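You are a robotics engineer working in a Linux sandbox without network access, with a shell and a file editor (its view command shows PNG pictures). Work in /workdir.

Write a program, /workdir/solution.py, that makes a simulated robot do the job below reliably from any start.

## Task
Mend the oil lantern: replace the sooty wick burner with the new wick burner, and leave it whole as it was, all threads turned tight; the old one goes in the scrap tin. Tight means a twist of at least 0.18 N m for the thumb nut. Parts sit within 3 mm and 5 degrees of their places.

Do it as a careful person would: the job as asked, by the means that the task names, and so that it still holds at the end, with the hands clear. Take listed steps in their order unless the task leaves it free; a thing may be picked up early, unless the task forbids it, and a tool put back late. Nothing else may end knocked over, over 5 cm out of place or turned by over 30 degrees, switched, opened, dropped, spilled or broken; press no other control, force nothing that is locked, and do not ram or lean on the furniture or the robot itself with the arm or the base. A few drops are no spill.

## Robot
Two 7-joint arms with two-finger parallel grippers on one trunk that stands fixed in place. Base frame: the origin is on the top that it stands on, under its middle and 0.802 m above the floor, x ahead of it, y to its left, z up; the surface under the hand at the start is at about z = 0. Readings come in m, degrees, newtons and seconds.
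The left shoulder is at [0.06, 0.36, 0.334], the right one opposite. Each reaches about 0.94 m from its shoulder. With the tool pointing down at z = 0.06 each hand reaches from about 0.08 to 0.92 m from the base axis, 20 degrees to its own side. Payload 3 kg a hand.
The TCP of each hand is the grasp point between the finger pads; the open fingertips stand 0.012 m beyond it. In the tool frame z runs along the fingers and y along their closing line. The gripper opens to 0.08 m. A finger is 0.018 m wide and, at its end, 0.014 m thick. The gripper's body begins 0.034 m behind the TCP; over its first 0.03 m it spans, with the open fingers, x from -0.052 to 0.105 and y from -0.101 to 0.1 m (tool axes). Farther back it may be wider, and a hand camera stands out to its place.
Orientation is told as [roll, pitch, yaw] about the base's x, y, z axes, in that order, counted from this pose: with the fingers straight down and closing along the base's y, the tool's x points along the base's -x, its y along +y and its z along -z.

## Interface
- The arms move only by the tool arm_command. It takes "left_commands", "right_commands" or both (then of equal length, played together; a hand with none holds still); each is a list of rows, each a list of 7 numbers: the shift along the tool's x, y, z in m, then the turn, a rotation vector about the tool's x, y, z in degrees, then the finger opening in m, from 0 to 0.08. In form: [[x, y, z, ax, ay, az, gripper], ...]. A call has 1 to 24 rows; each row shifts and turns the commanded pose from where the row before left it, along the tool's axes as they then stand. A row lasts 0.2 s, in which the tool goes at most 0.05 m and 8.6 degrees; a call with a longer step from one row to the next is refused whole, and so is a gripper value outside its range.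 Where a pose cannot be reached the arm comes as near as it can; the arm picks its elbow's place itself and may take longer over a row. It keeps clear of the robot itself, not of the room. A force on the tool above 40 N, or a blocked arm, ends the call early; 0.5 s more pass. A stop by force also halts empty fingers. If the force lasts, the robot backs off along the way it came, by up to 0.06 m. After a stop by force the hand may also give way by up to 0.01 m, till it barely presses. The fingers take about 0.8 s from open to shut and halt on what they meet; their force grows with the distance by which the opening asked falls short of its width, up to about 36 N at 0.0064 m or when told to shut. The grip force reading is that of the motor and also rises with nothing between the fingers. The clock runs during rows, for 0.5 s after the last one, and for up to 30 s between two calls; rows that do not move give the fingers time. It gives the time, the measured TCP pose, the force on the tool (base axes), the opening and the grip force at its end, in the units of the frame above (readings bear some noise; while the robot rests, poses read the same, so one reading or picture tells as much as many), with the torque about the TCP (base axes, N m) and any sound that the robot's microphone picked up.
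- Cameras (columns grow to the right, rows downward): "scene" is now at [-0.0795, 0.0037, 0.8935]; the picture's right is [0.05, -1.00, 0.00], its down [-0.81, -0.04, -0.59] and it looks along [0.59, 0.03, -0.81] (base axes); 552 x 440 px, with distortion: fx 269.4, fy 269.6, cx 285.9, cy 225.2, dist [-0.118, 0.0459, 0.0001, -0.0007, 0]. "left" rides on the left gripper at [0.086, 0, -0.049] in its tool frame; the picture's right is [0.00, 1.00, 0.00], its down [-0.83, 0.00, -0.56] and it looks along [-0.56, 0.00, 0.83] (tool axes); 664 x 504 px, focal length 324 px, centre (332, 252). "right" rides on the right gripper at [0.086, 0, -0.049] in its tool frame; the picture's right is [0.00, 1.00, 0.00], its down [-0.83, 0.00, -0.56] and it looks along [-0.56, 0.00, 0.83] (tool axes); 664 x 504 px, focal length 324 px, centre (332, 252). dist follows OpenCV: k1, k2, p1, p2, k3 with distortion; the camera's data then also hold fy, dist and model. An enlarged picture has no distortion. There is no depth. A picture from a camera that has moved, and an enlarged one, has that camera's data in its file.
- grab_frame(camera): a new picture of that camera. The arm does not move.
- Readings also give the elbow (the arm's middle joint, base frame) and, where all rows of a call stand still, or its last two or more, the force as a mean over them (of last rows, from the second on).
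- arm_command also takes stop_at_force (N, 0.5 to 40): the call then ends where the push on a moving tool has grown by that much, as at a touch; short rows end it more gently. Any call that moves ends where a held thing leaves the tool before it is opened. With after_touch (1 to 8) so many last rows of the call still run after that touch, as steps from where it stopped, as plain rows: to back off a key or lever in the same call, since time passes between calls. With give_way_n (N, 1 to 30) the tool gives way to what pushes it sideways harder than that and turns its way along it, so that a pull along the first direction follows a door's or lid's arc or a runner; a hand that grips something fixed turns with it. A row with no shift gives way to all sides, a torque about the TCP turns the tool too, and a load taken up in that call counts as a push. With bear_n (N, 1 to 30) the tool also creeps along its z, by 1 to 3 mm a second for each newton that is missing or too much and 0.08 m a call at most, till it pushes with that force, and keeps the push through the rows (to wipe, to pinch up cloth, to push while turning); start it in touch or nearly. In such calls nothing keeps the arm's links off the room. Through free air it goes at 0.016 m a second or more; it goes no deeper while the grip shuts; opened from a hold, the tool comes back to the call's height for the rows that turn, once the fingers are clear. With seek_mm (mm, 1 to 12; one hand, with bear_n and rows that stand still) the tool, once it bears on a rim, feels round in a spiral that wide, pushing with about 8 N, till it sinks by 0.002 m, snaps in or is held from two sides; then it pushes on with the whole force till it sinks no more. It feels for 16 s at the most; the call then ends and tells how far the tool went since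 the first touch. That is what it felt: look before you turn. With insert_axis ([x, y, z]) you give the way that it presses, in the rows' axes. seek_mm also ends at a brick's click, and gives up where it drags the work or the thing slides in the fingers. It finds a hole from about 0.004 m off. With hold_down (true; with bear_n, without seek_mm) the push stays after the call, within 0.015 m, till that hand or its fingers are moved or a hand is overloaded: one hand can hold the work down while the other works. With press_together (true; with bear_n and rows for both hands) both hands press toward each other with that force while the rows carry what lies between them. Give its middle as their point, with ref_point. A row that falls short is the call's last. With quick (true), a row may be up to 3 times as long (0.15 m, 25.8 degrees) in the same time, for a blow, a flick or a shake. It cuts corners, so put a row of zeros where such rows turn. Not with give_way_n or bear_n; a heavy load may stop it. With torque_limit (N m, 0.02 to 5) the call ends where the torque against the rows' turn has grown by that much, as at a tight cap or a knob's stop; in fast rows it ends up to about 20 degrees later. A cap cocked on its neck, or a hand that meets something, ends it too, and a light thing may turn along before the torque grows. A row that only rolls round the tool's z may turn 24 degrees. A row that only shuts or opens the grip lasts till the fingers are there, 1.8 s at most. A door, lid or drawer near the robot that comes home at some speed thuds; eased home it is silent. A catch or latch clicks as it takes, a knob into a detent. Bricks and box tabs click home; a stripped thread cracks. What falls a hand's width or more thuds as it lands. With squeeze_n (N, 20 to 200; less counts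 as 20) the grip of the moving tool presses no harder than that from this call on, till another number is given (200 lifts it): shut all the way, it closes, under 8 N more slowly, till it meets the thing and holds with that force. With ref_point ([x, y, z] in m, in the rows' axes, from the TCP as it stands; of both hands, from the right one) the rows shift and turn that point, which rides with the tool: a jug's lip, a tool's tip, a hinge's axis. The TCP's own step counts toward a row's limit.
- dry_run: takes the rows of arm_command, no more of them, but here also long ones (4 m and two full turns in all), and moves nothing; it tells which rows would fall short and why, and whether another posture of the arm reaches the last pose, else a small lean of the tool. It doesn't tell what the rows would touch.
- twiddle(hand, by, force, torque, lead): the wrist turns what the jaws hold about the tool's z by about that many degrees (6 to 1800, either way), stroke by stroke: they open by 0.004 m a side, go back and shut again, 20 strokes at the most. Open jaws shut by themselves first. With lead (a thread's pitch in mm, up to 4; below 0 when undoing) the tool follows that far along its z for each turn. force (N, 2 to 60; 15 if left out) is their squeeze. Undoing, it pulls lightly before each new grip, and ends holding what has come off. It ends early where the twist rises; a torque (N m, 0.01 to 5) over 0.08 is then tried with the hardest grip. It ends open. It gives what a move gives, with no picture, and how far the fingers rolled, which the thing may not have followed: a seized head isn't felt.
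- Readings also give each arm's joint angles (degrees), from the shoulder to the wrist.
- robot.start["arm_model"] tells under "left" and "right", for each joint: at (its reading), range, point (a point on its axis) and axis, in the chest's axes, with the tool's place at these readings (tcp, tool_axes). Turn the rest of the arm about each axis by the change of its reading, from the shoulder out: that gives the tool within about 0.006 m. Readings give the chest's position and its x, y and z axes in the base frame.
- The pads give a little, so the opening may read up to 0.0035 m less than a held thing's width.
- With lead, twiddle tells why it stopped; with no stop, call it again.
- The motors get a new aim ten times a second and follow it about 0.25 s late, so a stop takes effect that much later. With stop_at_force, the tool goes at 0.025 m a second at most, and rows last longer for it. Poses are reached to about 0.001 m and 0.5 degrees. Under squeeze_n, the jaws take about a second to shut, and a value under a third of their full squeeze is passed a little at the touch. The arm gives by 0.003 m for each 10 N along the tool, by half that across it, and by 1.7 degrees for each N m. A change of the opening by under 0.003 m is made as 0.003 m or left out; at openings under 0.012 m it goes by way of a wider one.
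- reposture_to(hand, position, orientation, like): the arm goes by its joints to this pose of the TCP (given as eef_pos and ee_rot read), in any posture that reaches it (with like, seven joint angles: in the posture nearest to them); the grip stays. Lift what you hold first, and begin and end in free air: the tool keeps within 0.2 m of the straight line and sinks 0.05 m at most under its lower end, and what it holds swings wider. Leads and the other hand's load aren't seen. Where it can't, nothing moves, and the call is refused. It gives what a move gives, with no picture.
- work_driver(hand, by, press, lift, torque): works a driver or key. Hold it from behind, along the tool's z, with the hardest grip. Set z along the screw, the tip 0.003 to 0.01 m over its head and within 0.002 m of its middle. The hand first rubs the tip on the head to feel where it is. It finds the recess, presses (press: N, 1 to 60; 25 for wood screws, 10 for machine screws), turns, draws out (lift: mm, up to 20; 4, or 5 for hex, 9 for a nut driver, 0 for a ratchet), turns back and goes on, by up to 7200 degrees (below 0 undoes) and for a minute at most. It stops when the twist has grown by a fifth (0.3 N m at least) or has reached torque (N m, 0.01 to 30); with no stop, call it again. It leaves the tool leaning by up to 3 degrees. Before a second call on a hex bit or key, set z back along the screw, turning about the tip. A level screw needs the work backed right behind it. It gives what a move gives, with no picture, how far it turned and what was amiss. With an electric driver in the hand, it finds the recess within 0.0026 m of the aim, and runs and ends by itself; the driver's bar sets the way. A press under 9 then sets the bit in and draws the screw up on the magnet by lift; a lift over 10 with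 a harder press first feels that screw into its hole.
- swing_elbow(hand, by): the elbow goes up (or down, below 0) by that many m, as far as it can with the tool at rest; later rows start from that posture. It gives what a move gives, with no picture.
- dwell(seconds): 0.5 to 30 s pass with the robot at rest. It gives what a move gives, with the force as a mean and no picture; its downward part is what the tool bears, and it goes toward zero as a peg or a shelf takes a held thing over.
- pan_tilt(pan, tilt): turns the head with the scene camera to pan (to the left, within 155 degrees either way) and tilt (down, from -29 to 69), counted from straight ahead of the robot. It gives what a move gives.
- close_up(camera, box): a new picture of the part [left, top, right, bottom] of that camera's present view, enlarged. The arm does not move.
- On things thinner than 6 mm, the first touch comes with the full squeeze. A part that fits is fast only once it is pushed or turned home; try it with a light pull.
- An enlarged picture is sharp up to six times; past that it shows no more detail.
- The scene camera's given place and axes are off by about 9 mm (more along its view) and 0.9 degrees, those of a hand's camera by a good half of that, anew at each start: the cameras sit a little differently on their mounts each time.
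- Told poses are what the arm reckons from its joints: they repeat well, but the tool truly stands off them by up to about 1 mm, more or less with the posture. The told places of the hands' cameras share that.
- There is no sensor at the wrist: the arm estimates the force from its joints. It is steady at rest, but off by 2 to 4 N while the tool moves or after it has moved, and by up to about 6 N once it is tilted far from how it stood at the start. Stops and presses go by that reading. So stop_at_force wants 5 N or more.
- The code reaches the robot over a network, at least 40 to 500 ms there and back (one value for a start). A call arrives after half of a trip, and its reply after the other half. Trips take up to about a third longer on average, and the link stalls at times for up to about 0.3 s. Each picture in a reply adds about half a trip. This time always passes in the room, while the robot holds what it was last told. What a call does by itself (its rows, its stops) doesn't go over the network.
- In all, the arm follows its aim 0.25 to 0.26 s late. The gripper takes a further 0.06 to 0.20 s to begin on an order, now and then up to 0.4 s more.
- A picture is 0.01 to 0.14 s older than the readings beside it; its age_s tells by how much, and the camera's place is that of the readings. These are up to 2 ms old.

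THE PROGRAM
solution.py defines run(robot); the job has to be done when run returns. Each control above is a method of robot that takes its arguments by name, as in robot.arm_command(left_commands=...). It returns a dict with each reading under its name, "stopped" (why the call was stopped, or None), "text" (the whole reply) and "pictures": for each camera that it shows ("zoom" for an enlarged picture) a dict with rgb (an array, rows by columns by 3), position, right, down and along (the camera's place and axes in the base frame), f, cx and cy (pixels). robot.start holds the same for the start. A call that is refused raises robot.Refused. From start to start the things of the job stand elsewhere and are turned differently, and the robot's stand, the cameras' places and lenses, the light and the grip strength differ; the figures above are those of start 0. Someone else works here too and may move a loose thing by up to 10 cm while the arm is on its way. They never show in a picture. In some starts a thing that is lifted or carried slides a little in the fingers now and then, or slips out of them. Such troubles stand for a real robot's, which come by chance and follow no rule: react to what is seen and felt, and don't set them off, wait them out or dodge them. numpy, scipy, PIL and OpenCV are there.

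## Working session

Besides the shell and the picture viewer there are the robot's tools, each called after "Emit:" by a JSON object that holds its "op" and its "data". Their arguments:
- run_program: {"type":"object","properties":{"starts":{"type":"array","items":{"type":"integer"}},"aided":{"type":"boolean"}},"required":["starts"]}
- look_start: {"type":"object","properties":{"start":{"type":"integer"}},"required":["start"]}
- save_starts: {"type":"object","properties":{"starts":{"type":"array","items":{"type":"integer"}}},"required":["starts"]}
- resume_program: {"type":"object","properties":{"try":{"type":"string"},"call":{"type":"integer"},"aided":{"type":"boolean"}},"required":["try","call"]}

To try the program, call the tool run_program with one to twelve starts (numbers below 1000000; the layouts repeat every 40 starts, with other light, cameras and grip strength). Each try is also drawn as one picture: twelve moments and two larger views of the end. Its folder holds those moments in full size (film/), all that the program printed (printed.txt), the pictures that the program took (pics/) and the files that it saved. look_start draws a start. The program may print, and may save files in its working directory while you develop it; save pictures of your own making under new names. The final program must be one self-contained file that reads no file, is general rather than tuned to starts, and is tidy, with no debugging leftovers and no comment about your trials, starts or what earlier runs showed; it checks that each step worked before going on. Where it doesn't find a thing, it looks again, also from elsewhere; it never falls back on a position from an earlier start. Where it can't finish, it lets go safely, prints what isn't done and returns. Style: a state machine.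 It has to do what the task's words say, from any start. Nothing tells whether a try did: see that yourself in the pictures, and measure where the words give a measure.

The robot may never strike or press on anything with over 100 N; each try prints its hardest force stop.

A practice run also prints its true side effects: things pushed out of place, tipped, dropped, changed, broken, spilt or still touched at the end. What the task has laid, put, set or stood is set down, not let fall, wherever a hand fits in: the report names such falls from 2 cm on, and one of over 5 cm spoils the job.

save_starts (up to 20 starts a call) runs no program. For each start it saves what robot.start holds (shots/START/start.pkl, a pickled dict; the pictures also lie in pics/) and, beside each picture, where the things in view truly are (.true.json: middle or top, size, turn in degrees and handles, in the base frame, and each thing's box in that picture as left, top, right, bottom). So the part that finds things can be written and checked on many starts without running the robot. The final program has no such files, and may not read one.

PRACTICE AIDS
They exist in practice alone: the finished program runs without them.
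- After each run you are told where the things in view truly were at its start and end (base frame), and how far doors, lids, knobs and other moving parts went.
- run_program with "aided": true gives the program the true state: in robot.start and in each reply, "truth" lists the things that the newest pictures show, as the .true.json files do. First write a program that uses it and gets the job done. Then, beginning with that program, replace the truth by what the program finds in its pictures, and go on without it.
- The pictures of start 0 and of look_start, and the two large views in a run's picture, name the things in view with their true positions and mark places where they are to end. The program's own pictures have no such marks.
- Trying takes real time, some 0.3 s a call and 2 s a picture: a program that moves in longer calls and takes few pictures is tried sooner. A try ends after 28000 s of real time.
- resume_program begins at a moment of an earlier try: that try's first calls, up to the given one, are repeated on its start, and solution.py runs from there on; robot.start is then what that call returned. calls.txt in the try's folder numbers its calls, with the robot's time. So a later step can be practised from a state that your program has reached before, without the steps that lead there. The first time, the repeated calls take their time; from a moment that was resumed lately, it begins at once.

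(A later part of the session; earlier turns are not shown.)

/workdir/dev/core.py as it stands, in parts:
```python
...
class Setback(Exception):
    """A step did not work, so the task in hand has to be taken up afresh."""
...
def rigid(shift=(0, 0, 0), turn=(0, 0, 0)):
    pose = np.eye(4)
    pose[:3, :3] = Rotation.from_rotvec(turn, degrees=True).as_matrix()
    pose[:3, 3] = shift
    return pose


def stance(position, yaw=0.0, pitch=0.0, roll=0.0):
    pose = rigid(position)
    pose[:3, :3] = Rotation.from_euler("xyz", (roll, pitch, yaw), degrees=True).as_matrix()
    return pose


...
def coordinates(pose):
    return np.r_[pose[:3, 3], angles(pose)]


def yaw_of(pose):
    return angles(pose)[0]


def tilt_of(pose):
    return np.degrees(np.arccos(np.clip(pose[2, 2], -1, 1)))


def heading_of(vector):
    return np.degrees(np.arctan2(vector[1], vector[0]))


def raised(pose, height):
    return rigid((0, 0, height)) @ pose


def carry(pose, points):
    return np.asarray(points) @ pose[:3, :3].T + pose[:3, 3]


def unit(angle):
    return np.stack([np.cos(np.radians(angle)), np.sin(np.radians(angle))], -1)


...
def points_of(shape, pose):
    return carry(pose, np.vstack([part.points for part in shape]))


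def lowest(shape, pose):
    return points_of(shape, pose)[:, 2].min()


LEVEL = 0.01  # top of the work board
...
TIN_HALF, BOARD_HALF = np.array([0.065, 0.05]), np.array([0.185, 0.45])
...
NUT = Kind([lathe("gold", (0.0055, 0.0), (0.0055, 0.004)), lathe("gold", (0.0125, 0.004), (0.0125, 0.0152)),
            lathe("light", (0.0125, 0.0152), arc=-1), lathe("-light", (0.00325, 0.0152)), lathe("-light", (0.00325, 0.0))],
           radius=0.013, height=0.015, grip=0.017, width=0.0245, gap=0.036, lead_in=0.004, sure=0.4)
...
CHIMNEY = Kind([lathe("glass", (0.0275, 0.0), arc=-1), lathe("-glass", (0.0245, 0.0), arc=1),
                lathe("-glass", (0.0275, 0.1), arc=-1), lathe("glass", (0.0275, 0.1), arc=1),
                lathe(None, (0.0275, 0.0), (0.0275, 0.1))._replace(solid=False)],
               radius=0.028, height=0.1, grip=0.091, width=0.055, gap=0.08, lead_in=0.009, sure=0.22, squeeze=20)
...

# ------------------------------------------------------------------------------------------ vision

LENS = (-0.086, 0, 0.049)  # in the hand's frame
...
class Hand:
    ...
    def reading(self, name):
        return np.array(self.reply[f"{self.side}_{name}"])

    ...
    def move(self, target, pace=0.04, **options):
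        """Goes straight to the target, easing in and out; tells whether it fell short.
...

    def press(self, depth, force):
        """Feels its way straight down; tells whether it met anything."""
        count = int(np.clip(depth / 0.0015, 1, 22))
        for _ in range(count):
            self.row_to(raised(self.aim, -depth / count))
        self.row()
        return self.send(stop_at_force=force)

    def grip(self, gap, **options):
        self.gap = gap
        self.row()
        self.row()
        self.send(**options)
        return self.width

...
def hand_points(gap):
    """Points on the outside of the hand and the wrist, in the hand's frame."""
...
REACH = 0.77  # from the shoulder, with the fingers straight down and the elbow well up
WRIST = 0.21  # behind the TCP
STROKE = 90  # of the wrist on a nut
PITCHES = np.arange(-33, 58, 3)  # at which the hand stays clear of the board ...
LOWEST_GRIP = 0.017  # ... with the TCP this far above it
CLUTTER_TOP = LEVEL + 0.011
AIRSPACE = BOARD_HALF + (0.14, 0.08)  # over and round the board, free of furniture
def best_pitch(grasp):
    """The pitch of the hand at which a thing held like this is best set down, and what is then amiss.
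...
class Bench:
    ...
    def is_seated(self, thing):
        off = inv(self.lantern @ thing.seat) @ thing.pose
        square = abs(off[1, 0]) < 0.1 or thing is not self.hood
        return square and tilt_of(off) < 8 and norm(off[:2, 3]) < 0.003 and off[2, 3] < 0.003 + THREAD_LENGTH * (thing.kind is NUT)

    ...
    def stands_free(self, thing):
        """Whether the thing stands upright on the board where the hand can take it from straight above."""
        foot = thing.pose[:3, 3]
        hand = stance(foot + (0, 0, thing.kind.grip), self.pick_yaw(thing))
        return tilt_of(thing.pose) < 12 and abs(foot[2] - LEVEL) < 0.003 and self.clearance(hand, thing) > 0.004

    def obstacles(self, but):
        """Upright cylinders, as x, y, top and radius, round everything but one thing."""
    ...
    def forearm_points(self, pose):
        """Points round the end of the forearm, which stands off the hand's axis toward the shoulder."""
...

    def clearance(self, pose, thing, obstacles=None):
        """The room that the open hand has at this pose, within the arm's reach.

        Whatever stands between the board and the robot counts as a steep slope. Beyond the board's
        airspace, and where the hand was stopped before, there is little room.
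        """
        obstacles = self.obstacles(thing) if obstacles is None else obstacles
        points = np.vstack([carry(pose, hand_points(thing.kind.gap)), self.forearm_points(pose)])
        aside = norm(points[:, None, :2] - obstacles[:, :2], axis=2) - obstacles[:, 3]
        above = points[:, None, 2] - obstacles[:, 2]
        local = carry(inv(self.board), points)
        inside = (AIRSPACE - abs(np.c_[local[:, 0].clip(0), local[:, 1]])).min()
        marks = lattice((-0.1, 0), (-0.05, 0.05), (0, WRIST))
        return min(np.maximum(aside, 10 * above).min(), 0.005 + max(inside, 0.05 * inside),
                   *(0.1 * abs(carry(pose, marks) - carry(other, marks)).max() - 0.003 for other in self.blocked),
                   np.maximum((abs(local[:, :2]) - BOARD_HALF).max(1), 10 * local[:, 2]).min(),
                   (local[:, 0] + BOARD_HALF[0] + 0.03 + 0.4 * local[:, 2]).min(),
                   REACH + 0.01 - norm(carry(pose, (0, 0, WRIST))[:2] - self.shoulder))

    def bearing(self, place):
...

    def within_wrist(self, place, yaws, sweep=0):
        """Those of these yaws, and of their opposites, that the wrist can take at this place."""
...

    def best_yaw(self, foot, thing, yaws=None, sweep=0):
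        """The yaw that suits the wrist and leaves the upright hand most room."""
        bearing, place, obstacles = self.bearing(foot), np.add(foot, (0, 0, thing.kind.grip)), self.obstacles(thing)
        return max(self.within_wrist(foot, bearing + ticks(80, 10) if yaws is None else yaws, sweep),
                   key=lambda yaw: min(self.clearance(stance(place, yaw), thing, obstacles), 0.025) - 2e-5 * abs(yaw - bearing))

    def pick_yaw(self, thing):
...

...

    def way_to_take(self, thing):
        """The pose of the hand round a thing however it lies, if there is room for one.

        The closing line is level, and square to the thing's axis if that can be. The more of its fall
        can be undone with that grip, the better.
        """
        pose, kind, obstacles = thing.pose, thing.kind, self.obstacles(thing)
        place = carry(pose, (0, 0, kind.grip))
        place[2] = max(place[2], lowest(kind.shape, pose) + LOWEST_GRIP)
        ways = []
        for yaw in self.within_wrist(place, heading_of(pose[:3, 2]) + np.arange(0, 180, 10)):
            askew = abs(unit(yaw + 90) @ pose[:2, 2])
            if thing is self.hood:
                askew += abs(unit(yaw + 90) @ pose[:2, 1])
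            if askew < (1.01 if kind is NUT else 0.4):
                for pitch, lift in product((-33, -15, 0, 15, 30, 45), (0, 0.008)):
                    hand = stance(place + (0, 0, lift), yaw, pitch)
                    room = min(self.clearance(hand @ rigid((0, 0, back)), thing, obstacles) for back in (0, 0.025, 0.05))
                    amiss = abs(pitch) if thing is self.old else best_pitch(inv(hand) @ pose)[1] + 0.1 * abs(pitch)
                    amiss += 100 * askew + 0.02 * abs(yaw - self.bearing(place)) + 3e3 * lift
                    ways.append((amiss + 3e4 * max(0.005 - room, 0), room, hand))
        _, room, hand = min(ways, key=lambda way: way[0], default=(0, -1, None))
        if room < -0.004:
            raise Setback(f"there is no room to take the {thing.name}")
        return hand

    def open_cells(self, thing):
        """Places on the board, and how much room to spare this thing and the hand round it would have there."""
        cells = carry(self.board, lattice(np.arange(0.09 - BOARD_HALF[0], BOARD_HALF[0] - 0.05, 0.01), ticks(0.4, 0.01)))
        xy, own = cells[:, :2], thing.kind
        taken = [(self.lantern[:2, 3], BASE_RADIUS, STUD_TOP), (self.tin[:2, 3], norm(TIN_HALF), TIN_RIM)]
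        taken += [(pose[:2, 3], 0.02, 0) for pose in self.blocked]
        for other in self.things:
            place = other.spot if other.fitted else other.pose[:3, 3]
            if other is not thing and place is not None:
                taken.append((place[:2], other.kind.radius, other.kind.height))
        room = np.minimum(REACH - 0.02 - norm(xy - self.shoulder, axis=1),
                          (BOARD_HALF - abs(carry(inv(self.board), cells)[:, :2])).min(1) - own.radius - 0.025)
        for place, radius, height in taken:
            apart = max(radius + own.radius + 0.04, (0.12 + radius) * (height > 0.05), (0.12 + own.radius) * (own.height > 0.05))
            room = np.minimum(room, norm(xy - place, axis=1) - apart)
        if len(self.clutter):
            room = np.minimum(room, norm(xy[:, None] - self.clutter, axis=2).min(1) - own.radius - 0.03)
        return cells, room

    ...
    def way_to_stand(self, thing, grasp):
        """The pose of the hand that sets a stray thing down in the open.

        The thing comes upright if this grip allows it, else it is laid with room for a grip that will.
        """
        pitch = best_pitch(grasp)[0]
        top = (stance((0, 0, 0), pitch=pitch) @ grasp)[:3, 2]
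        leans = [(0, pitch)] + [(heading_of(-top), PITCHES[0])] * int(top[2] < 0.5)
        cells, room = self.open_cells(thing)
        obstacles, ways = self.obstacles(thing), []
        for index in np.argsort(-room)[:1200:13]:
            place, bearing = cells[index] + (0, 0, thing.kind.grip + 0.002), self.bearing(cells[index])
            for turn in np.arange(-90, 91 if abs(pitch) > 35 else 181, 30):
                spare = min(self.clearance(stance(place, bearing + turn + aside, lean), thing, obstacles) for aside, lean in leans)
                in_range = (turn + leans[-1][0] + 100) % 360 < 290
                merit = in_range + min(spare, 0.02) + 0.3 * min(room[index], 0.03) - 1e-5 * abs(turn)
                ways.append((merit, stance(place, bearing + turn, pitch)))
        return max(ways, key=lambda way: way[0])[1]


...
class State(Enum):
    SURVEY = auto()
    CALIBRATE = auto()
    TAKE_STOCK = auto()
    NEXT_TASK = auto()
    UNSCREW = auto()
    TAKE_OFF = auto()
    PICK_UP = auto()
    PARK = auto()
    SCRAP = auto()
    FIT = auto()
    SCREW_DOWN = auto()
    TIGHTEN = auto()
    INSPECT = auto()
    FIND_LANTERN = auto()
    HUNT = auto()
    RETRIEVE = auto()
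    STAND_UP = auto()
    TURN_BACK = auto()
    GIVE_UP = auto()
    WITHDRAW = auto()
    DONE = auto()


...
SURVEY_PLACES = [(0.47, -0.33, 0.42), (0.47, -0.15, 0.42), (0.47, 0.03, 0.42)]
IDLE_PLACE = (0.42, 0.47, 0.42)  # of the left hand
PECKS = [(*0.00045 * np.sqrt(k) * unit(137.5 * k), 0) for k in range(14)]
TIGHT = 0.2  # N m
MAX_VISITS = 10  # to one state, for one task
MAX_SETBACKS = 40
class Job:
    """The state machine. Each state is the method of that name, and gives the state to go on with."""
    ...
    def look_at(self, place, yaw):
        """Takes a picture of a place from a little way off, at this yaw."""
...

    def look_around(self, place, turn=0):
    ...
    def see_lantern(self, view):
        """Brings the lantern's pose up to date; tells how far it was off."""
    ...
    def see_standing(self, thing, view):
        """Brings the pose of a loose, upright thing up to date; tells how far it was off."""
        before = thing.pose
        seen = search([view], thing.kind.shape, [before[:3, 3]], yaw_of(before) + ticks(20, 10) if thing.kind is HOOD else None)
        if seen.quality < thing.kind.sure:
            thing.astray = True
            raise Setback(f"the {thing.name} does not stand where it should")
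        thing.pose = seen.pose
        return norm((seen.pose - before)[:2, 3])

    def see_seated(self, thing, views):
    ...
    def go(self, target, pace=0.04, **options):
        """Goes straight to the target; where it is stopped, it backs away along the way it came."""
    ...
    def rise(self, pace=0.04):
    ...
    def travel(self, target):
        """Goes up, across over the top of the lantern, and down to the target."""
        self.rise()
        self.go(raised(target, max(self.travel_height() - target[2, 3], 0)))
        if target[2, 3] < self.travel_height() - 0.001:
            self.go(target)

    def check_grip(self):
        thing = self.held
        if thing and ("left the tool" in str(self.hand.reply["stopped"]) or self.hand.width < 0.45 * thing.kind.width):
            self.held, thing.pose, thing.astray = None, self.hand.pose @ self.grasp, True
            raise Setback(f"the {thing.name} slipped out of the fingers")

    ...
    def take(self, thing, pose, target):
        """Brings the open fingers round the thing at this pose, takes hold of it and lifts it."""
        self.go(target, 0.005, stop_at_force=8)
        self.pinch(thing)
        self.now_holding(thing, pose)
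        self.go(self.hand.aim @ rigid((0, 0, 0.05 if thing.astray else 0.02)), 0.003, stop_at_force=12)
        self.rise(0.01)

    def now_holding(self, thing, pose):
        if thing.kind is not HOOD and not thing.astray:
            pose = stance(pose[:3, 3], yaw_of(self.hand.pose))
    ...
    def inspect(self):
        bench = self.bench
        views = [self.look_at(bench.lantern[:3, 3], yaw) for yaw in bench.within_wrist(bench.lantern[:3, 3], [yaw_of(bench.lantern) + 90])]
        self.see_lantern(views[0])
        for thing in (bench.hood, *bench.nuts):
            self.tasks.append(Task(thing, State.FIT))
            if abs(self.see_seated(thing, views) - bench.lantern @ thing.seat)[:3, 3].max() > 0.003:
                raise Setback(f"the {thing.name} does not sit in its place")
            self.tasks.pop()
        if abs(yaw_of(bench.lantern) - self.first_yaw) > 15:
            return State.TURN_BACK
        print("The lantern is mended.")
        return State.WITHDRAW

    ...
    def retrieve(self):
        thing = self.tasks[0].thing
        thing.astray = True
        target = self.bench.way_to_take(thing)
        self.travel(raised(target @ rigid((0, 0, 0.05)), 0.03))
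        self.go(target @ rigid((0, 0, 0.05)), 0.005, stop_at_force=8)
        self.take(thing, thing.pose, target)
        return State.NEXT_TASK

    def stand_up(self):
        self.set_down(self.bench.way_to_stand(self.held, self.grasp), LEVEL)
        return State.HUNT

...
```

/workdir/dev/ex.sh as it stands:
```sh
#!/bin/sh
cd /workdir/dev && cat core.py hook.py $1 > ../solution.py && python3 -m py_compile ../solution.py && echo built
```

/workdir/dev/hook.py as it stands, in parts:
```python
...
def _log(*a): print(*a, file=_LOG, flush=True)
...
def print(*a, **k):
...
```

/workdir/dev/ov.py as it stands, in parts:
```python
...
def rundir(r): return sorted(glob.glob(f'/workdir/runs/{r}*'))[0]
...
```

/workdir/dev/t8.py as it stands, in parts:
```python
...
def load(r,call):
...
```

```bash
cd /workdir/dev; cp core.py core_034.py; python3 - <<'E'
c=open('core.py').read()
def rep(old,new,n=1):
    global c
    assert c.count(old)==n,(c.count(old),old)
    c=c.replace(old,new)
# clearance takes a gap and obstacles
rep('''    def clearance(self, pose, thing, obstacles=None):
        """The room that the open hand has at this pose, within the arm's reach.
''','''    def clearance(self, pose, gap, obstacles):
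        """The room that the hand has at this pose and opening, within the arm's reach.
''')
rep('''        obstacles = self.obstacles(thing) if obstacles is None else obstacles
        points = np.vstack([carry(pose, hand_points(thing.kind.gap)), self.forearm_points(pose)])
''','''        points = np.vstack([carry(pose, hand_points(gap)), self.forearm_points(pose)])
''')
rep('''        hand = stance(foot + (0, 0, thing.kind.grip), self.pick_yaw(thing))
        return tilt_of(thing.pose) < 12 and abs(foot[2] - LEVEL) < 0.003 and self.clearance(hand, thing) > 0.004
''','''        hand = stance(foot + (0, 0, thing.kind.grip), self.pick_yaw(thing))
        room = self.clearance(hand, thing.kind.gap, self.obstacles(thing))
        return tilt_of(thing.pose) < 12 and abs(foot[2] - LEVEL) < 0.003 and room > 0.004
''')
rep('self.clearance(stance(place, yaw), thing, obstacles)','self.clearance(stance(place, yaw), thing.kind.gap, obstacles)')
rep('self.clearance(stance(place, bearing + turn + aside, lean), thing, obstacles)','self.clearance(stance(place, bearing + turn + aside, lean), thing.kind.gap, obstacles)')
a=c.index('    def way_to_take(self, thing):');b=c.index('    def open_cells(self, thing):')
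c=c[:a]+'''    def way_to_take(self, thing):
        """The pose of the hand round a thing however it lies, or None if there is no room for one.

        The closing line is level, and square to the thing's axis if that can be. The more of its fall
        can be undone with that grip, the better.
        """
        pose, kind, obstacles = thing.pose, thing.kind, self.obstacles(thing)
        place = carry(pose, (0, 0, kind.grip))
        place[2] = max(place[2], lowest(kind.shape, pose) + LOWEST_GRIP)
        ways = []
        for yaw in self.within_wrist(place, heading_of(pose[:3, 2]) + np.arange(0, 180, 10)):
            askew = abs(unit(yaw + 90) @ pose[:2, 2]) + (thing is self.hood) * abs(unit(yaw + 90) @ pose[:2, 1])
            for pitch, lift in product(LEANS, (0, 0.008)):
                hand = stance(place + (0, 0, lift), yaw, pitch)
                grasp = inv(hand) @ pose
                if (askew > 0.4 and kind is not NUT or points_of(kind.shape, grasp)[:, 2].max() > PALM - 0.002
                        or thing is self.hood and tilt_of(grasp) > 97):
                    continue
                room = min(self.clearance(hand @ rigid((0, 0, back)), kind.gap, obstacles) for back in (0, 0.025, 0.05))
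                amiss = abs(pitch) if thing is self.old else best_pitch(grasp)[1] + 0.1 * abs(pitch)
                amiss += 100 * askew + 0.02 * abs(yaw - self.bearing(place)) + 3e3 * lift
                if room > -0.002:
                    ways.append((amiss + 3e4 * max(0.005 - room, 0), hand))
        return min(ways, key=lambda way: way[0], default=(0, None))[1]

    def way_to_shove(self, thing):
        """The poses between which the shut fingers push a thing out of a corner.

        What lies on its side is pushed along its axis, lest it roll away; the hood is pushed broadside,
        which tips it off its knob.
        """
        pose, obstacles, points = thing.pose, self.obstacles(thing), points_of(thing.kind.shape, thing.pose)
        middle = carry(pose, (0, 0, 0 if thing is self.hood else thing.kind.height / 2))
        middle[2] = max(middle[2], points[:, 2].min() + LOWEST_GRIP, points[:, 2].max() - PALM + 0.004)
        radius = norm((points - middle)[:, :2], axis=1).max()
        with_thing = np.vstack([obstacles, (*middle[:2], points[:, 2].max(), radius)])
        in_the_way = obstacles[obstacles[:, 2] > points[:, 2].min() + 0.003]
        axis = pose[:3, 1 if thing is self.hood else 2]
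        ways = []
        for turn in np.arange(0, 360, 15):
            way = np.r_[unit(heading_of(axis) + turn), 0]
            start, end, goal = middle - (radius + 0.022) * way, middle + 0.015 * way, middle + (radius + 0.03) * way
            space = min((norm(in_the_way[:, :2] - goal[:2], axis=1) - in_the_way[:, 3]).min(),
                        (BOARD_HALF - abs(carry(inv(self.board), goal)[:2])).min(), 0.08)
            for yaw, pitch in product(self.within_wrist(middle, heading_of(way) + np.array((0, 90))), LEANS):
                poses = stance(start, yaw, pitch), stance(end, yaw, pitch)
                room = min(self.clearance(poses[0], 0.0, with_thing), self.clearance(poses[1], 0.0, obstacles))
                if room > -0.002:
                    ways.append((20 * min(room, 0.005) + space - 0.1 * abs(np.cross(axis, way)[2]) - 1e-4 * abs(pitch), poses))
        if not ways:
            raise Setback(f"there is no room to get at the {thing.name}")
        return max(ways, key=lambda way: way[0])[1]

'''+c[b:]
rep('''WRIST = 0.21  # behind the TCP
''','''PALM, WRIST = 0.034, 0.21  # behind the TCP
''')
rep('''CLUTTER_TOP = LEVEL''','''LEANS = (-33, -15, 0, 15, 30, 45)  # pitches that are tried for getting at a thing
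CLUTTER_TOP = LEVEL''')
rep('''    STAND_UP = auto()
''','''    SHOVE = auto()
    STAND_UP = auto()
''')
rep('''        target = self.bench.way_to_take(thing)
''','''        target = self.bench.way_to_take(thing)
        if target is None:
            return State.SHOVE
''')
rep('''    def stand_up(self):
''','''    def shove(self):
        thing = self.tasks[0].thing
        start, end = self.bench.way_to_shove(thing)
        self.hand.grip(0.0)
        self.travel(raised(start, 0.06))
        self.go(start, 0.005, stop_at_force=8)
        if self.hand.move(end, 0.004, stop_at_force=10):
            self.bench.blocked.append(end)
        thing.pose = end @ inv(start) @ thing.pose
        self.go(start, 0.01)
        self.rise()
        return State.NEXT_TASK

    def stand_up(self):
''')
rep('''    def check_grip(self):
''','''    def unwind(self):
        """Brings the arm back to an easy posture if the elbow has drifted aside, high over the table."""
        if abs(self.hand.reading("joint angles")[2]) > 35 and not self.held:
            self.rise()
            self.hand.move(stance(SURVEY_PLACES[0]))
            self.hand.reposture(SURVEY_PLACES[0], EASY_POSTURE)

    def check_grip(self):
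''')
rep('''    def press(self, depth, force):
''','''    def reposture(self, place, joints):
        self.reply = self.robot.reposture_to(hand=self.side, position=list(place), orientation=[0, 0, 0], like=list(joints))
        self.aim = self.pose

    def press(self, depth, force):
''')
rep('''IDLE_PLACE =''','''EASY_POSTURE = (0, -27, 0, 133, 0, 74, 0)  # at the first of those
IDLE_PLACE =''')
rep('''        self.rise(0.01)
        if self.lantern_lost:
''','''        self.rise(0.01)
        self.unwind()
        if self.lantern_lost:
''')
rep('''        self.rise()
        views = self.look_around(place, turn)
''','''        self.unwind()
        views = self.look_around(place, turn)
''')
rep('''        views = [self.look_at(bench.lantern[:3, 3], yaw) for yaw in bench.within_wrist(bench.lantern[:3, 3], [yaw_of(bench.lantern) + 90])]
        self.see_lantern(views[0])
''','''        views = self.look_around(bench.lantern[:3, 3])
        self.see_lantern(views[1])
''')
rep('MAX_VISITS = 10','MAX_VISITS = 16')
rep('''        thing.pose = seen.pose
        if bench.is_seated(thing):
''','''        thing.pose = right_way_up(seen.pose, thing.pose) if thing is bench.chimney else seen.pose
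        if bench.is_seated(thing):
''')
rep('''# ------------------------------------------------------------------------------------------ vision
''','''def right_way_up(pose, before):
    """The two ends of the chimney look alike; its top is the one that points as before, or the way it fell."""
    end_for_end = pose @ rigid((0, 0, CHIMNEY.height), (180, 0, 0))
    way = before[:3, 2] + np.r_[((pose + end_for_end) / 2 - before)[:2, 3], 0] / CHIMNEY.height * (tilt_of(before) < 45)
    upright = abs(pose[2, 2]) > 0.5
    return pose if (pose[2, 2] if upright else pose[:3, 2] @ way) > 0 else end_for_end


# ------------------------------------------------------------------------------------------ vision
''')
open('core.py','w').write(c)
E
cat > t10.py <<'E'
from t8 import *
for r,call,name in (('034_start21',312,'new'),('034_start26',253,'hood'),('034_start26',340,'hood'),('034_start25',129,0),('034_start25',408,0)):
    S=pickle.load(open(rundir(r)+'/snaps.pkl','rb'))
    b=load(r,call);t=getattr(b,name) if isinstance(name,str) else b.nuts[name]
    t0=time.time();h=b.way_to_take(t);print(r,call,S[call]['state'],coordinates(t.pose),None if h is None else coordinates(h),round(time.time()-t0,1))
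    try:
        t0=time.time();s,e=b.way_to_shove(t);print('   shove',coordinates(s),coordinates(e),round(time.time()-t0,1))
    except Setback as x: print(x)
E
python3 t10.py
```

```text
034_start21 312 hunt [  0.6305  -0.1483   0.0253 151.946   -0.2374  87.0217] None 0.5
there is no room to get at the new burner
034_start26 253 retrieve [  0.451   -0.0091   0.0472  33.0529   5.2702 155.0506] None 0.0
   shove [ 0.4665  0.0835  0.0472 80.4998 15.      0.    ] [ 0.4486 -0.0239  0.0472 80.4998 15.      0.    ] 0.6
034_start26 340 hunt [  0.435   -0.0082   0.0465  24.5451   6.4937 154.8866] None 0.0
   shove [ 0.4854  0.0711  0.0465 57.5795 45.      0.    ] [ 0.427  -0.0209  0.0465 57.5795 45.      0.    ] 0.6
034_start25 129 retrieve [   0.689    -0.2026    0.1678 -106.4642   -2.3669   90.0846] [  0.6727  -0.1977   0.1723 -16.4607 -33.      -0.    ] 3.7
   shove [  0.7131  -0.2196   0.1723 -31.4607   0.       0.    ] [  0.6691  -0.1926   0.1723 -31.4607   0.       0.    ] 2.8
034_start25 408 retrieve [  0.5729  -0.3107   0.0229 -90.5584  -1.1701  91.6935] [ 0.5559 -0.3106  0.027  -0.5238  0.      0.    ] 1.5
   shove [ 0.5287 -0.3103  0.027  -0.5238  0.      0.    ] [ 0.5804 -0.3108  0.027  -0.5238  0.      0.    ] 0.8
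```

```bash
cd /workdir/dev; cat > t11.py <<'E'
from t8 import *
b=load('034_start21',312);t=b.new;ob=b.obstacles(t)
print(len(ob), coordinates(b.lantern), b.chimney.pose[:3,3])
mid=carry(t.pose,(0,0,.023));mid[2]=0.027
near=b.clutter[norm(b.clutter-mid[:2],axis=1)<.07];print(len(near), np.round(norm(near-b.lantern[:2,3],axis=1)*1000).astype(int).max())
for hd in (62,242):
  way=np.r_[unit(hd),0]
  for yaw in (-28,62,152):
    for pitch in LEANS:
        out=[]
        for p in (mid-.05*way,mid+.015*way):
            pose=stance(p,yaw,pitch)
            pts=np.vstack([carry(pose,hand_points(0.0)),b.forearm_points(pose)])
            m=np.maximum(norm(pts[:,None,:2]-ob[:,:2],axis=2)-ob[:,3],10*(pts[:,None,2]-ob[:,2]))
            i,j=np.unravel_index(m.argmin(),m.shape)
            out.append(f'{b.clearance(pose,0.0,ob)*1000:.0f} {np.round(carry(inv(pose),pts[i])*1000)} {np.round(ob[j]*1000)}')
        print(hd,yaw,pitch,*out)
E
python3 t11.py
```

```text
106 [ 0.5688 -0.0871  0.01   65.5331  0.      0.    ] [ 0.7036 -0.2265  0.01  ]
61 68
62 -28 -33 -37 [-70.  22.  36.] [569. -87.  50.  68.] -57 [-70. -22.  36.] [569. -87.  50.  68.]
62 -28 -15 -37 [-70.  22.  36.] [569. -87.  50.  68.] -57 [-70. -22.  36.] [569. -87.  50.  68.]
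62 -28 0 4 [-70.   0.  36.] [ 547. -134.  166.    6.] 3 [ -9. -18. -12.] [ 627. -123.   21.    4.]
62 -28 15 -1 [-90.   0.  47.] [ 547. -134.  166.    6.] 0 [ -9. -18. -12.] [ 627. -123.   21.    4.]
62 -28 30 -18 [ 60.  -0. 110.] [ 704. -227.  110.   28.] 1 [ 30. -52. 110.] [ 704. -227.  110.   28.]
62 -28 45 -8 [ 60.  -0. 110.] [ 704. -227.  110.   28.] -7 [ 30. -52. 110.] [ 704. -227.  110.   28.]
62 62 -33 -17 [   0. -104.   34.] [ 704. -227.  110.   28.] -35 [-32.  78.  34.] [569. -87.  50.  68.]
62 62 -15 -25 [   0. -104.   34.] [ 704. -227.  110.   28.] -21 [-9. 48. 24.] [569. -87.  50.  68.]
62 62 0 -20 [   0. -104.   34.] [ 704. -227.  110.   28.] -16 [-9. 32.  8.] [569. -87.  50.  68.]
62 62 15 -19 [32. 78. 34.] [569. -87.  58.  32.] -21 [ 9. 48. 24.] [569. -87.  50.  68.]
62 62 30 -59 [32. 78. 34.] [569. -87.  50.  68.] -20 [ 9. 48. 24.] [569. -87.  50.  68.]
62 62 45 -60 [32. 78. 34.] [569. -87.  50.  68.] -17 [ 9. 48. 24.] [569. -87.  50.  68.]
62 152 -33 -20 [-90.  -0.  47.] [ 704. -227.  110.   28.] -2 [-30.  52. 110.] [ 704. -227.  110.   28.]
62 152 -15 -20 [-90.   0.  47.] [ 704. -227.  110.   28.] 0 [  9.  18. -12.] [ 627. -123.   21.    4.]
62 152 0 -19 [-105.    0.   56.] [ 704. -227.  110.   28.] 3 [  9.  18. -12.] [ 627. -123.   21.    4.]
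62 152 15 -12 [-105.   -0.   56.] [ 704. -227.  110.   28.] -3 [ 46. -39. 150.] [590. -40. 166.   6.]
62 152 30 -35 [ 52. -22.  50.] [569. -87.  50.  68.] -52 [52. 22. 50.] [569. -87.  50.  68.]
62 152 45 -36 [ 52. -22.  50.] [569. -87.  50.  68.] -53 [52. 22. 50.] [569. -87.  50.  68.]
242 -28 -33 -41 [-70. -22.  36.] [569. -87.  50.  68.] -61 [-70.  22.  36.] [569. -87.  50.  68.]
242 -28 -15 -41 [-70. -22.  36.] [569. -87.  50.  68.] -60 [-70.  22.  36.] [569. -87.  50.  68.]
242 -28 0 -1 [-90.   0.  47.] [590. -40. 166.   6.] 4 [ -9.  18. -12.] [ 627. -123.   21.    4.]
242 -28 15 -2 [-105.    0.   56.] [590. -40. 166.   6.] 2 [ -9.  18. -12.] [ 627. -118.   21.    4.]
242 -28 30 4 [ -9. -18. -12.] [637. -93.  21.   4.] -20 [ 46. -39. 110.] [ 704. -227.  110.   28.]
242 -28 45 -6 [  32. -104.   80.] [ 704. -227.  110.   28.] -18 [ 30. -52. 110.] [ 704. -227.  110.   28.]
242 62 -33 -62 [-32.  78.  34.] [569. -87.  50.  68.] -25 [   0. -104.   80.] [ 704. -227.  110.   28.]
242 62 -15 -22 [-32.  78.  34.] [569. -87.  58.  32.] -24 [ -32. -104.   34.] [ 704. -227.  110.   28.]
242 62 0 -3 [-9. 32.  8.] [569. -87.  50.  68.] -17 [ -32. -104.   34.] [ 704. -227.  110.   28.]
242 62 15 -2 [-9. 32.  8.] [569. -87.  50.  68.] -21 [ 9. 48. 24.] [569. -87.  50.  68.]
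242 62 30 -0 [-9. 32.  8.] [569. -87.  50.  68.] -40 [32. 78. 34.] [569. -87.  50.  68.]
242 62 45 -8 [-32.  91.  34.] [590. -40. 166.   6.] -38 [32. 78. 34.] [569. -87.  50.  68.]
242 152 -33 3 [-32. 104.  80.] [ 704. -227.  110.   28.] -23 [-46.  39. 110.] [ 704. -227.  110.   28.]
242 152 -15 6 [  9.  18. -12.] [637. -93.  21.   4.] -7 [-90.  22.  47.] [ 704. -227.  110.   28.]
242 152 0 8 [ 9. 32.  8.] [569. -87.  50.  68.] -7 [-105.   22.   56.] [ 704. -227.  110.   28.]
242 152 15 -2 [ 60.   0. 110.] [590. -40. 166.   6.] -3 [-105.   22.   56.] [ 704. -227.  110.   28.]
242 152 30 -39 [52. 22. 50.] [569. -87.  50.  68.] -54 [ 52. -22.  50.] [569. -87.  50.  68.]
242 152 45 -40 [52. 22. 50.] [569. -87.  50.  68.] -56 [ 52. -22.  50.] [569. -87.  50.  68.]
```

```bash
cd /workdir/dev; python3 - <<'E'
c=open('core.py').read()
def rep(old,new,n=1):
    global c
    assert c.count(old)==n,(c.count(old),old)
    c=c.replace(old,new)
rep('middle - (radius + 0.022) * way, middle + 0.015 * way,','middle - (radius + 0.035) * way, middle + 0.01 * way,')
rep('heading_of(way) + np.array((0, 90))), LEANS)','heading_of(way) + np.arange(0, 180, 30)), LEANS)')
rep('''        for turn in np.arange(0, 360, 15):
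            way = np.r_''','''        for turn in np.arange(0, 360, 20):
            way = np.r_''')
open('core.py','w').write(c)
E
python3 t10.py
cat > inj.py <<'E'

# ======== test drops ========
_PLAN = None
def _plan(s):
    rng = np.random.default_rng(int(abs(s.robot.start['right_eef_pos'][0]) * 1e4) + _SEED)
    picks = rng.choice(_TASKS, _COUNT, replace=False)
    return {int(10 - k): (rng.uniform(*_NEAR), rng.random() < _TUMBLE, rng.choice([-1, 1]) * rng.uniform(15, 30)) for k in picks}
_go = Job.go
def _go2(s, target, pace=0.04, **o):
    """drops the held thing where its way passes a given distance from the lantern"""
    global _PLAN
    if _PLAN is None: _PLAN = _plan(s); _log('plan', _PLAN)
    far = norm((target - s.hand.aim)[:2, 3]) > 0.1
    if s.held and far and len(s.tasks) in _PLAN:
        near, tumble, pitch = _PLAN[len(s.tasks)]
        a, b = coordinates(s.hand.aim), coordinates(target)
        cs = a + np.linspace(0, 1, 200)[:, None] * (b - a); miss = abs(norm(cs[:, :2] - s.bench.lantern[:2, 3], axis=1) - near)
        if miss.min() < 0.055:
            _PLAN.pop(len(s.tasks)); c = cs[miss.argmin()]
            _go(s, stance(c[:3], *c[3:]))
            if tumble and s.held: s.hand.move(stance(c[:3] + (0, 0, 0.02), c[3], pitch)); s.check_grip()
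            s.hand.grip(min(s.held.kind.gap + 0.01, 0.08)); s.hand.grip(0.0)
            if tumble: s.hand.move(stance(c[:3] + (0, 0, 0.02), *c[3:]))
            _log('TESTDROP', s.held.name, tumble, near)
            s.check_grip()
    return _go(s, target, pace, **o)
Job.go = _go2
_SEED, _COUNT, _TASKS, _NEAR, _TUMBLE = 0, 1, [3, 6], (0.0, 0.2), 0.0
E
./ex.sh inj.py
```

```text
034_start21 312 hunt [  0.6305  -0.1483   0.0253 151.946   -0.2374  87.0217] None 0.6
   shove [  0.6129  -0.1812   0.0269 -28.0664   0.       0.    ] [  0.646   -0.1193   0.0269 -28.0664   0.       0.    ] 4.5
034_start26 253 retrieve [  0.451   -0.0091   0.0472  33.0529   5.2702 155.0506] None 0.0
   shove [ 0.4224  0.0939  0.0472 45.4998 30.     -0.    ] [ 0.4537 -0.0188  0.0472 45.4998 30.     -0.    ] 1.4
034_start26 340 hunt [  0.435   -0.0082   0.0465  24.5451   6.4937 154.8866] None 0.0
   shove [ 0.4209  0.0978  0.0465 37.5795 30.      0.    ] [ 0.4363 -0.0181  0.0465 37.5795 30.      0.    ] 1.6
034_start25 129 retrieve [   0.689    -0.2026    0.1678 -106.4642   -2.3669   90.0846] [  0.6727  -0.1977   0.1723 -16.4607 -33.      -0.    ] 4.4
   shove [  0.7295  -0.2145   0.1723 -46.4607   0.       0.    ] [  0.6723  -0.1976   0.1723 -46.4607   0.       0.    ] 7.7
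034_start25 408 retrieve [  0.5729  -0.3107   0.0229 -90.5584  -1.1701  91.6935] [ 0.5559 -0.3106  0.027  -0.5238  0.      0.    ] 2.0
   shove [ 0.5157 -0.3102  0.027  -0.5238  0.      0.    ] [ 0.5754 -0.3107  0.027  -0.5238  0.      0.    ] 2.6
built
```

Emit:
{"op": "run_program", "data": {"starts": [31,32,33,34,36,38,39,0], "aided": true}}

```text
start 31: the program ran to its end; ended at 1531 s after 778 calls; force stops 0; side effects: none; picture: runs/036_start31/film.png
truly, at the start (base frame, m): lantern base middle [0.558, -0.14, 0.088], turned 96.0 degrees; new wick burner middle [0.73, -0.318, 0.033], turned 71.0 degrees; glass chimney middle [0.558, -0.14, 0.1], turned 96.0 degrees; lantern hood middle [0.558, -0.14, 0.17], turned 96.0 degrees; thumb nut middle [0.563, -0.191, 0.163], turned 96.0 degrees; thumb nut middle [0.553, -0.088, 0.163], turned 96.0 degrees; sooty wick burner middle [0.558, -0.14, 0.073], turned 96.0 degrees; scrap tin top [0.659, 0.183, 0.014], turned 90.0 degrees; scrap tin middle [0.659, 0.183, 0.025], turned 90.0 degrees; lantern leaflet middle [0.322, -0.08, 0.133], turned 94.0 degrees
truly, at the end (base frame, m): lantern base middle [0.558, -0.137, 0.088], turned 95.0 degrees; new wick burner middle [0.559, -0.137, 0.073], turned 128.0 degrees; glass chimney middle [0.559, -0.136, 0.1], turned 136.0 degrees; lantern hood middle [0.559, -0.136, 0.17], turned 95.0 degrees; thumb nut middle [0.563, -0.189, 0.163], turned 157.0 degrees; thumb nut middle [0.554, -0.085, 0.163], turned -163.0 degrees; sooty wick burner middle [0.664, 0.19, 0.037], turned 36.0 degrees; scrap tin top [0.659, 0.183, 0.014], turned 90.0 degrees; lantern leaflet middle [0.322, -0.08, 0.133], turned 94.0 degrees
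FIT: the chimney slipped out of the fingers
FIT: the second thumb nut slipped out of the fingers
The lantern is mended.

start 32: the program ran to its end; ended at 1570 s after 768 calls; force stops 0; side effects: none; picture: runs/036_start32/film.png
truly, at the start (base frame, m): lantern base middle [0.517, -0.059, 0.088], turned 66.0 degrees; new wick burner middle [0.7, -0.322, 0.033], turned -170.0 degrees; glass chimney middle [0.517, -0.059, 0.1], turned 66.0 degrees; lantern hood middle [0.517, -0.059, 0.17], turned 66.0 degrees; thumb nut middle [0.496, -0.107, 0.163], turned 66.0 degrees; thumb nut middle [0.538, -0.012, 0.163], turned 66.0 degrees; sooty wick burner middle [0.517, -0.059, 0.073], turned 66.0 degrees; scrap tin top [0.604, 0.169, 0.014], turned 90.0 degrees; grey work board middle [0.591, -0.161, 0.01], turned 90.0 degrees; scrap tin middle [0.604, 0.169, 0.025], turned 90.0 degrees; lantern leaflet middle [0.25, -0.13, 0.133], turned 93.0 degrees
truly, at the end (base frame, m): lantern base middle [0.515, -0.06, 0.088], turned 65.0 degrees; new wick burner middle [0.514, -0.06, 0.073], turned -133.0 degrees; glass chimney middle [0.515, -0.06, 0.1], turned -99.0 degrees; lantern hood middle [0.514, -0.06, 0.17], turned 65.0 degrees; thumb nut middle [0.493, -0.107, 0.163], turned 38.0 degrees; thumb nut middle [0.537, -0.013, 0.163], turned 129.0 degrees; sooty wick burner middle [0.605, 0.17, 0.037], turned 36.0 degrees; scrap tin top [0.604, 0.169, 0.014], turned 90.0 degrees; lantern leaflet middle [0.25, -0.13, 0.133], turned 93.0 degrees
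PARK: the chimney slipped out of the fingers
RETRIEVE: the hand was stopped on its way
PICK_UP: the first thumb nut does not stand where it should
PICK_UP: the first thumb nut slipped out of the fingers
The lantern is mended.

start 33: the program ran to its end; ended at 1589 s after 699 calls; force stops 0; side effects: none; picture: runs/036_start33/film.png
truly, at the start (base frame, m): lantern base middle [0.588, -0.058, 0.088], turned 114.0 degrees; new wick burner middle [0.675, -0.228, 0.033], turned 34.0 degrees; glass chimney middle [0.588, -0.058, 0.1], turned 114.0 degrees; lantern hood middle [0.588, -0.058, 0.17], turned 114.0 degrees; thumb nut middle [0.609, -0.105, 0.163], turned 114.0 degrees; thumb nut middle [0.567, -0.01, 0.163], turned 114.0 degrees; sooty wick burner middle [0.588, -0.058, 0.073], turned 114.0 degrees; scrap tin top [0.648, 0.193, 0.014], turned 91.0 degrees; lantern leaflet middle [0.291, -0.101, 0.133], turned 97.0 degrees; scrap tin middle [0.648, 0.193, 0.025], turned 91.0 degrees; grey work board middle [0.637, -0.137, 0.01], turned 91.0 degrees; tea towel middle [0.302, -0.529, 0.023], its own corners [[0.409, -0.539, 0.003], [0.346, -0.436, 0.004], [0.346, -0.5, 0.061], [0.174, -0.684, 0.008]], 23% lying open
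truly, at the end (base frame, m): lantern base middle [0.584, -0.054, 0.088], turned 115.0 degrees; new wick burner middle [0.583, -0.055, 0.073], turned 121.0 degrees; glass chimney middle [0.584, -0.055, 0.1], turned 135.0 degrees; lantern hood middle [0.583, -0.055, 0.17], turned 115.0 degrees; thumb nut middle [0.605, -0.101, 0.163], turned 177.0 degrees; thumb nut middle [0.562, -0.007, 0.163], turned 68.0 degrees; sooty wick burner middle [0.655, 0.199, 0.037], turned 43.0 degrees; scrap tin top [0.649, 0.193, 0.014], turned 91.0 degrees; lantern leaflet middle [0.291, -0.101, 0.133], turned 97.0 degrees
FIT: the chimney slipped out of the fingers
The lantern is mended.

start 34: the program ran to its end; ended at 1511 s after 805 calls; force stops 0; side effects: none; picture: runs/036_start34/film.png
truly, at the start (base frame, m): lantern base middle [0.668, -0.091, 0.088], turned 129.0 degrees; new wick burner middle [0.687, -0.384, 0.033], turned 95.0 degrees; glass chimney middle [0.668, -0.091, 0.1], turned 129.0 degrees; lantern hood middle [0.668, -0.091, 0.17], turned 129.0 degrees; thumb nut middle [0.701, -0.132, 0.163], turned 129.0 degrees; thumb nut middle [0.636, -0.051, 0.163], turned 129.0 degrees; sooty wick burner middle [0.668, -0.091, 0.073], turned 129.0 degrees; scrap tin top [0.655, 0.207, 0.014], turned 89.0 degrees; scrap tin middle [0.655, 0.207, 0.025], turned 89.0 degrees
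truly, at the end (base frame, m): lantern base middle [0.664, -0.093, 0.088], turned 132.0 degrees; new wick burner middle [0.664, -0.093, 0.073], turned 25.0 degrees; glass chimney middle [0.665, -0.092, 0.1], turned 142.0 degrees; lantern hood middle [0.665, -0.094, 0.17], turned 132.0 degrees; thumb nut middle [0.699, -0.131, 0.163], turned -174.0 degrees; thumb nut middle [0.63, -0.054, 0.163], turned 16.0 degrees; sooty wick burner middle [0.66, 0.215, 0.037], turned 144.0 degrees; scrap tin top [0.655, 0.207, 0.014], turned 89.0 degrees; lantern leaflet middle [0.301, -0.138, 0.133], turned 82.0 degrees
PICK_UP: the chimney slipped out of the fingers
FIT: the chimney slipped out of the fingers
FIT: the chimney does not go into its place
The lantern is mended.

start 36: the program ran to its end; ended at 1659 s after 810 calls; force stops 0; side effects: none; picture: runs/036_start36/film.png
truly, at the start (base frame, m): lantern base middle [0.566, -0.079, 0.088], turned 111.0 degrees; new wick burner middle [0.705, -0.384, 0.033], turned -111.0 degrees; glass chimney middle [0.566, -0.079, 0.1], turned 111.0 degrees; lantern hood middle [0.566, -0.079, 0.17], turned 111.0 degrees; thumb nut middle [0.584, -0.128, 0.163], turned 111.0 degrees; thumb nut middle [0.547, -0.031, 0.163], turned 111.0 degrees; sooty wick burner middle [0.566, -0.079, 0.073], turned 111.0 degrees; scrap tin top [0.603, 0.168, 0.014], turned 90.0 degrees; scrap tin middle [0.603, 0.168, 0.025], turned 90.0 degrees; grey work board middle [0.588, -0.162, 0.01], turned 90.0 degrees; lantern leaflet middle [0.275, -0.104, 0.133], turned 92.0 degrees
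truly, at the end (base frame, m): lantern base middle [0.565, -0.077, 0.088], turned 108.0 degrees; new wick burner middle [0.565, -0.077, 0.073], turned -5.0 degrees; glass chimney middle [0.565, -0.077, 0.1], turned 76.0 degrees; lantern hood middle [0.565, -0.077, 0.17], turned 108.0 degrees; thumb nut middle [0.582, -0.126, 0.163], turned -170.0 degrees; thumb nut middle [0.549, -0.027, 0.163], turned -167.0 degrees; sooty wick burner middle [0.604, 0.17, 0.037], turned 35.0 degrees; scrap tin top [0.603, 0.168, 0.014], turned 90.0 degrees; lantern leaflet middle [0.275, -0.104, 0.133], turned 92.0 degrees
FIT: the chimney slipped out of the fingers
FIT: the chimney does not go into its place
RETRIEVE: the hand was stopped on its way
SHOVE: there is no room to get at the chimney
The lantern is mended.

start 38: the program ran to its end; ended at 1346 s after 729 calls; force stops 0; side effects: none; picture: runs/036_start38/film.png
truly, at the start (base frame, m): lantern base middle [0.63, -0.039, 0.088], turned 133.0 degrees; new wick burner middle [0.777, -0.262, 0.033], turned -111.0 degrees; glass chimney middle [0.63, -0.039, 0.1], turned 133.0 degrees; lantern hood middle [0.63, -0.039, 0.17], turned 133.0 degrees; thumb nut middle [0.666, -0.077, 0.163], turned 133.0 degrees; thumb nut middle [0.595, -0.001, 0.163], turned 133.0 degrees; sooty wick burner middle [0.63, -0.039, 0.073], turned 133.0 degrees; scrap tin top [0.65, 0.226, 0.014], turned 91.0 degrees; scrap tin middle [0.65, 0.226, 0.025], turned 91.0 degrees; grey work board middle [0.639, -0.104, 0.01], turned 91.0 degrees
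truly, at the end (base frame, m): lantern base middle [0.626, -0.045, 0.088], turned 135.0 degrees; new wick burner middle [0.625, -0.045, 0.073], turned -98.0 degrees; glass chimney middle [0.627, -0.045, 0.1], turned 129.0 degrees; lantern hood middle [0.626, -0.045, 0.17], turned 136.0 degrees; thumb nut middle [0.663, -0.082, 0.163], turned 29.0 degrees; thumb nut middle [0.589, -0.009, 0.163], turned 119.0 degrees; sooty wick burner middle [0.657, 0.233, 0.037], turned 148.0 degrees; scrap tin top [0.65, 0.227, 0.014], turned 91.0 degrees; lantern leaflet middle [0.304, -0.159, 0.133], turned 89.0 degrees
FIT: the chimney slipped out of the fingers
The lantern is mended.

start 39: the program ran to its end; ended at 1518 s after 722 calls; force stops 0; side effects: none; picture: runs/036_start39/film.png
truly, at the start (base frame, m): lantern base middle [0.71, -0.132, 0.088], turned 81.0 degrees; new wick burner middle [0.581, -0.143, 0.033], turned -165.0 degrees; glass chimney middle [0.71, -0.132, 0.1], turned 81.0 degrees; lantern hood middle [0.71, -0.132, 0.17], turned 81.0 degrees; thumb nut middle [0.701, -0.183, 0.163], turned 81.0 degrees; thumb nut middle [0.718, -0.081, 0.163], turned 81.0 degrees; sooty wick burner middle [0.71, -0.132, 0.073], turned 81.0 degrees; scrap tin top [0.655, 0.182, 0.014], turned 90.0 degrees; scrap tin middle [0.655, 0.182, 0.025], turned 90.0 degrees; lantern leaflet middle [0.311, -0.084, 0.133], turned 90.0 degrees; grey work board middle [0.638, -0.148, 0.01], turned 90.0 degrees
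truly, at the end (base frame, m): lantern base middle [0.709, -0.127, 0.088], turned 82.0 degrees; new wick burner middle [0.709, -0.126, 0.073], turned 88.0 degrees; glass chimney middle [0.709, -0.126, 0.1], turned 111.0 degrees; lantern hood middle [0.709, -0.126, 0.17], turned 82.0 degrees; thumb nut middle [0.701, -0.178, 0.163], turned 137.0 degrees; thumb nut middle [0.716, -0.075, 0.163], turned 133.0 degrees; sooty wick burner middle [0.663, 0.186, 0.037], turned 134.0 degrees; scrap tin top [0.655, 0.182, 0.014], turned 90.0 degrees; lantern leaflet middle [0.311, -0.084, 0.133], turned 90.0 degrees
PARK: the chimney slipped out of the fingers
FIT: the new burner slipped out of the fingers
The lantern is mended.

start 0: the program ran to its end; ended at 1297 s after 397 calls; force stops 0; side effects: none; picture: runs/036_start0/film.png
truly, at the start (base frame, m): lantern base middle [0.559, -0.218, 0.088], turned 117.0 degrees; new wick burner middle [0.59, -0.05, 0.033], turned -142.0 degrees; glass chimney middle [0.559, -0.218, 0.1], turned 117.0 degrees; lantern hood middle [0.559, -0.218, 0.17], turned 117.0 degrees; thumb nut middle [0.583, -0.264, 0.163], turned 117.0 degrees; thumb nut middle [0.535, -0.172, 0.163], turned 117.0 degrees; sooty wick burner middle [0.559, -0.218, 0.073], turned 117.0 degrees; scrap tin top [0.647, 0.228, 0.014], turned 90.0 degrees; scrap tin middle [0.647, 0.228, 0.025], turned 90.0 degrees; lantern leaflet middle [0.286, -0.114, 0.133], turned 102.0 degrees; tea towel middle [0.302, -0.529, 0.023], its own corners [[0.409, -0.539, 0.003], [0.346, -0.436, 0.004], [0.346, -0.5, 0.061], [0.174, -0.684, 0.008]], 23% lying open
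truly, at the end (base frame, m): lantern base middle [0.555, -0.215, 0.088], turned 123.0 degrees; new wick burner middle [0.59, -0.05, 0.033], turned -142.0 degrees; glass chimney middle [0.427, -0.244, 0.031], turned -174.0 degrees; lantern hood middle [0.718, -0.111, 0.029], turned 110.0 degrees; thumb nut middle [0.748, -0.262, 0.018], turned 64.0 degrees; thumb nut middle [0.538, 0.008, 0.018], turned 51.0 degrees; sooty wick burner middle [0.555, -0.215, 0.073], turned 119.0 degrees; scrap tin top [0.647, 0.228, 0.014], turned 90.0 degrees; lantern leaflet middle [0.284, -0.113, 0.133], turned 102.0 degrees
PARK: the chimney slipped out of the fingers
SHOVE: there is no room to get at the chimney
SHOVE: there is no room to get at the chimney
SHOVE: there is no room to get at the chimney
SHOVE: there is no room to get at the chimney
SHOVE: there is no room to get at the chimney
SHOVE: there is no room to get at the chimney
SHOVE: there is no room to get at the chimney
SHOVE: there is no room to get at the chimney
SHOVE: there is no room to get at the chimney
SHOVE: there is no room to get at the chimney
SHOVE: there is no room to get at the chimney
SHOVE: there is no room to get at the chimney
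SHOVE: there is no room to get at the chimney
SHOVE: there is no room to get at the chimney
SHOVE: there is no room to get at the chimney
SHOVE: there is no room to get at the chimney
Not done: park the chimney.
Not done: scrap the sooty burner.
Not done: fit the new burner.
Not done: fit the chimney.
Not done: fit the hood.
Not done: fit the first thumb nut.
Not done: fit the second thumb nut.
```

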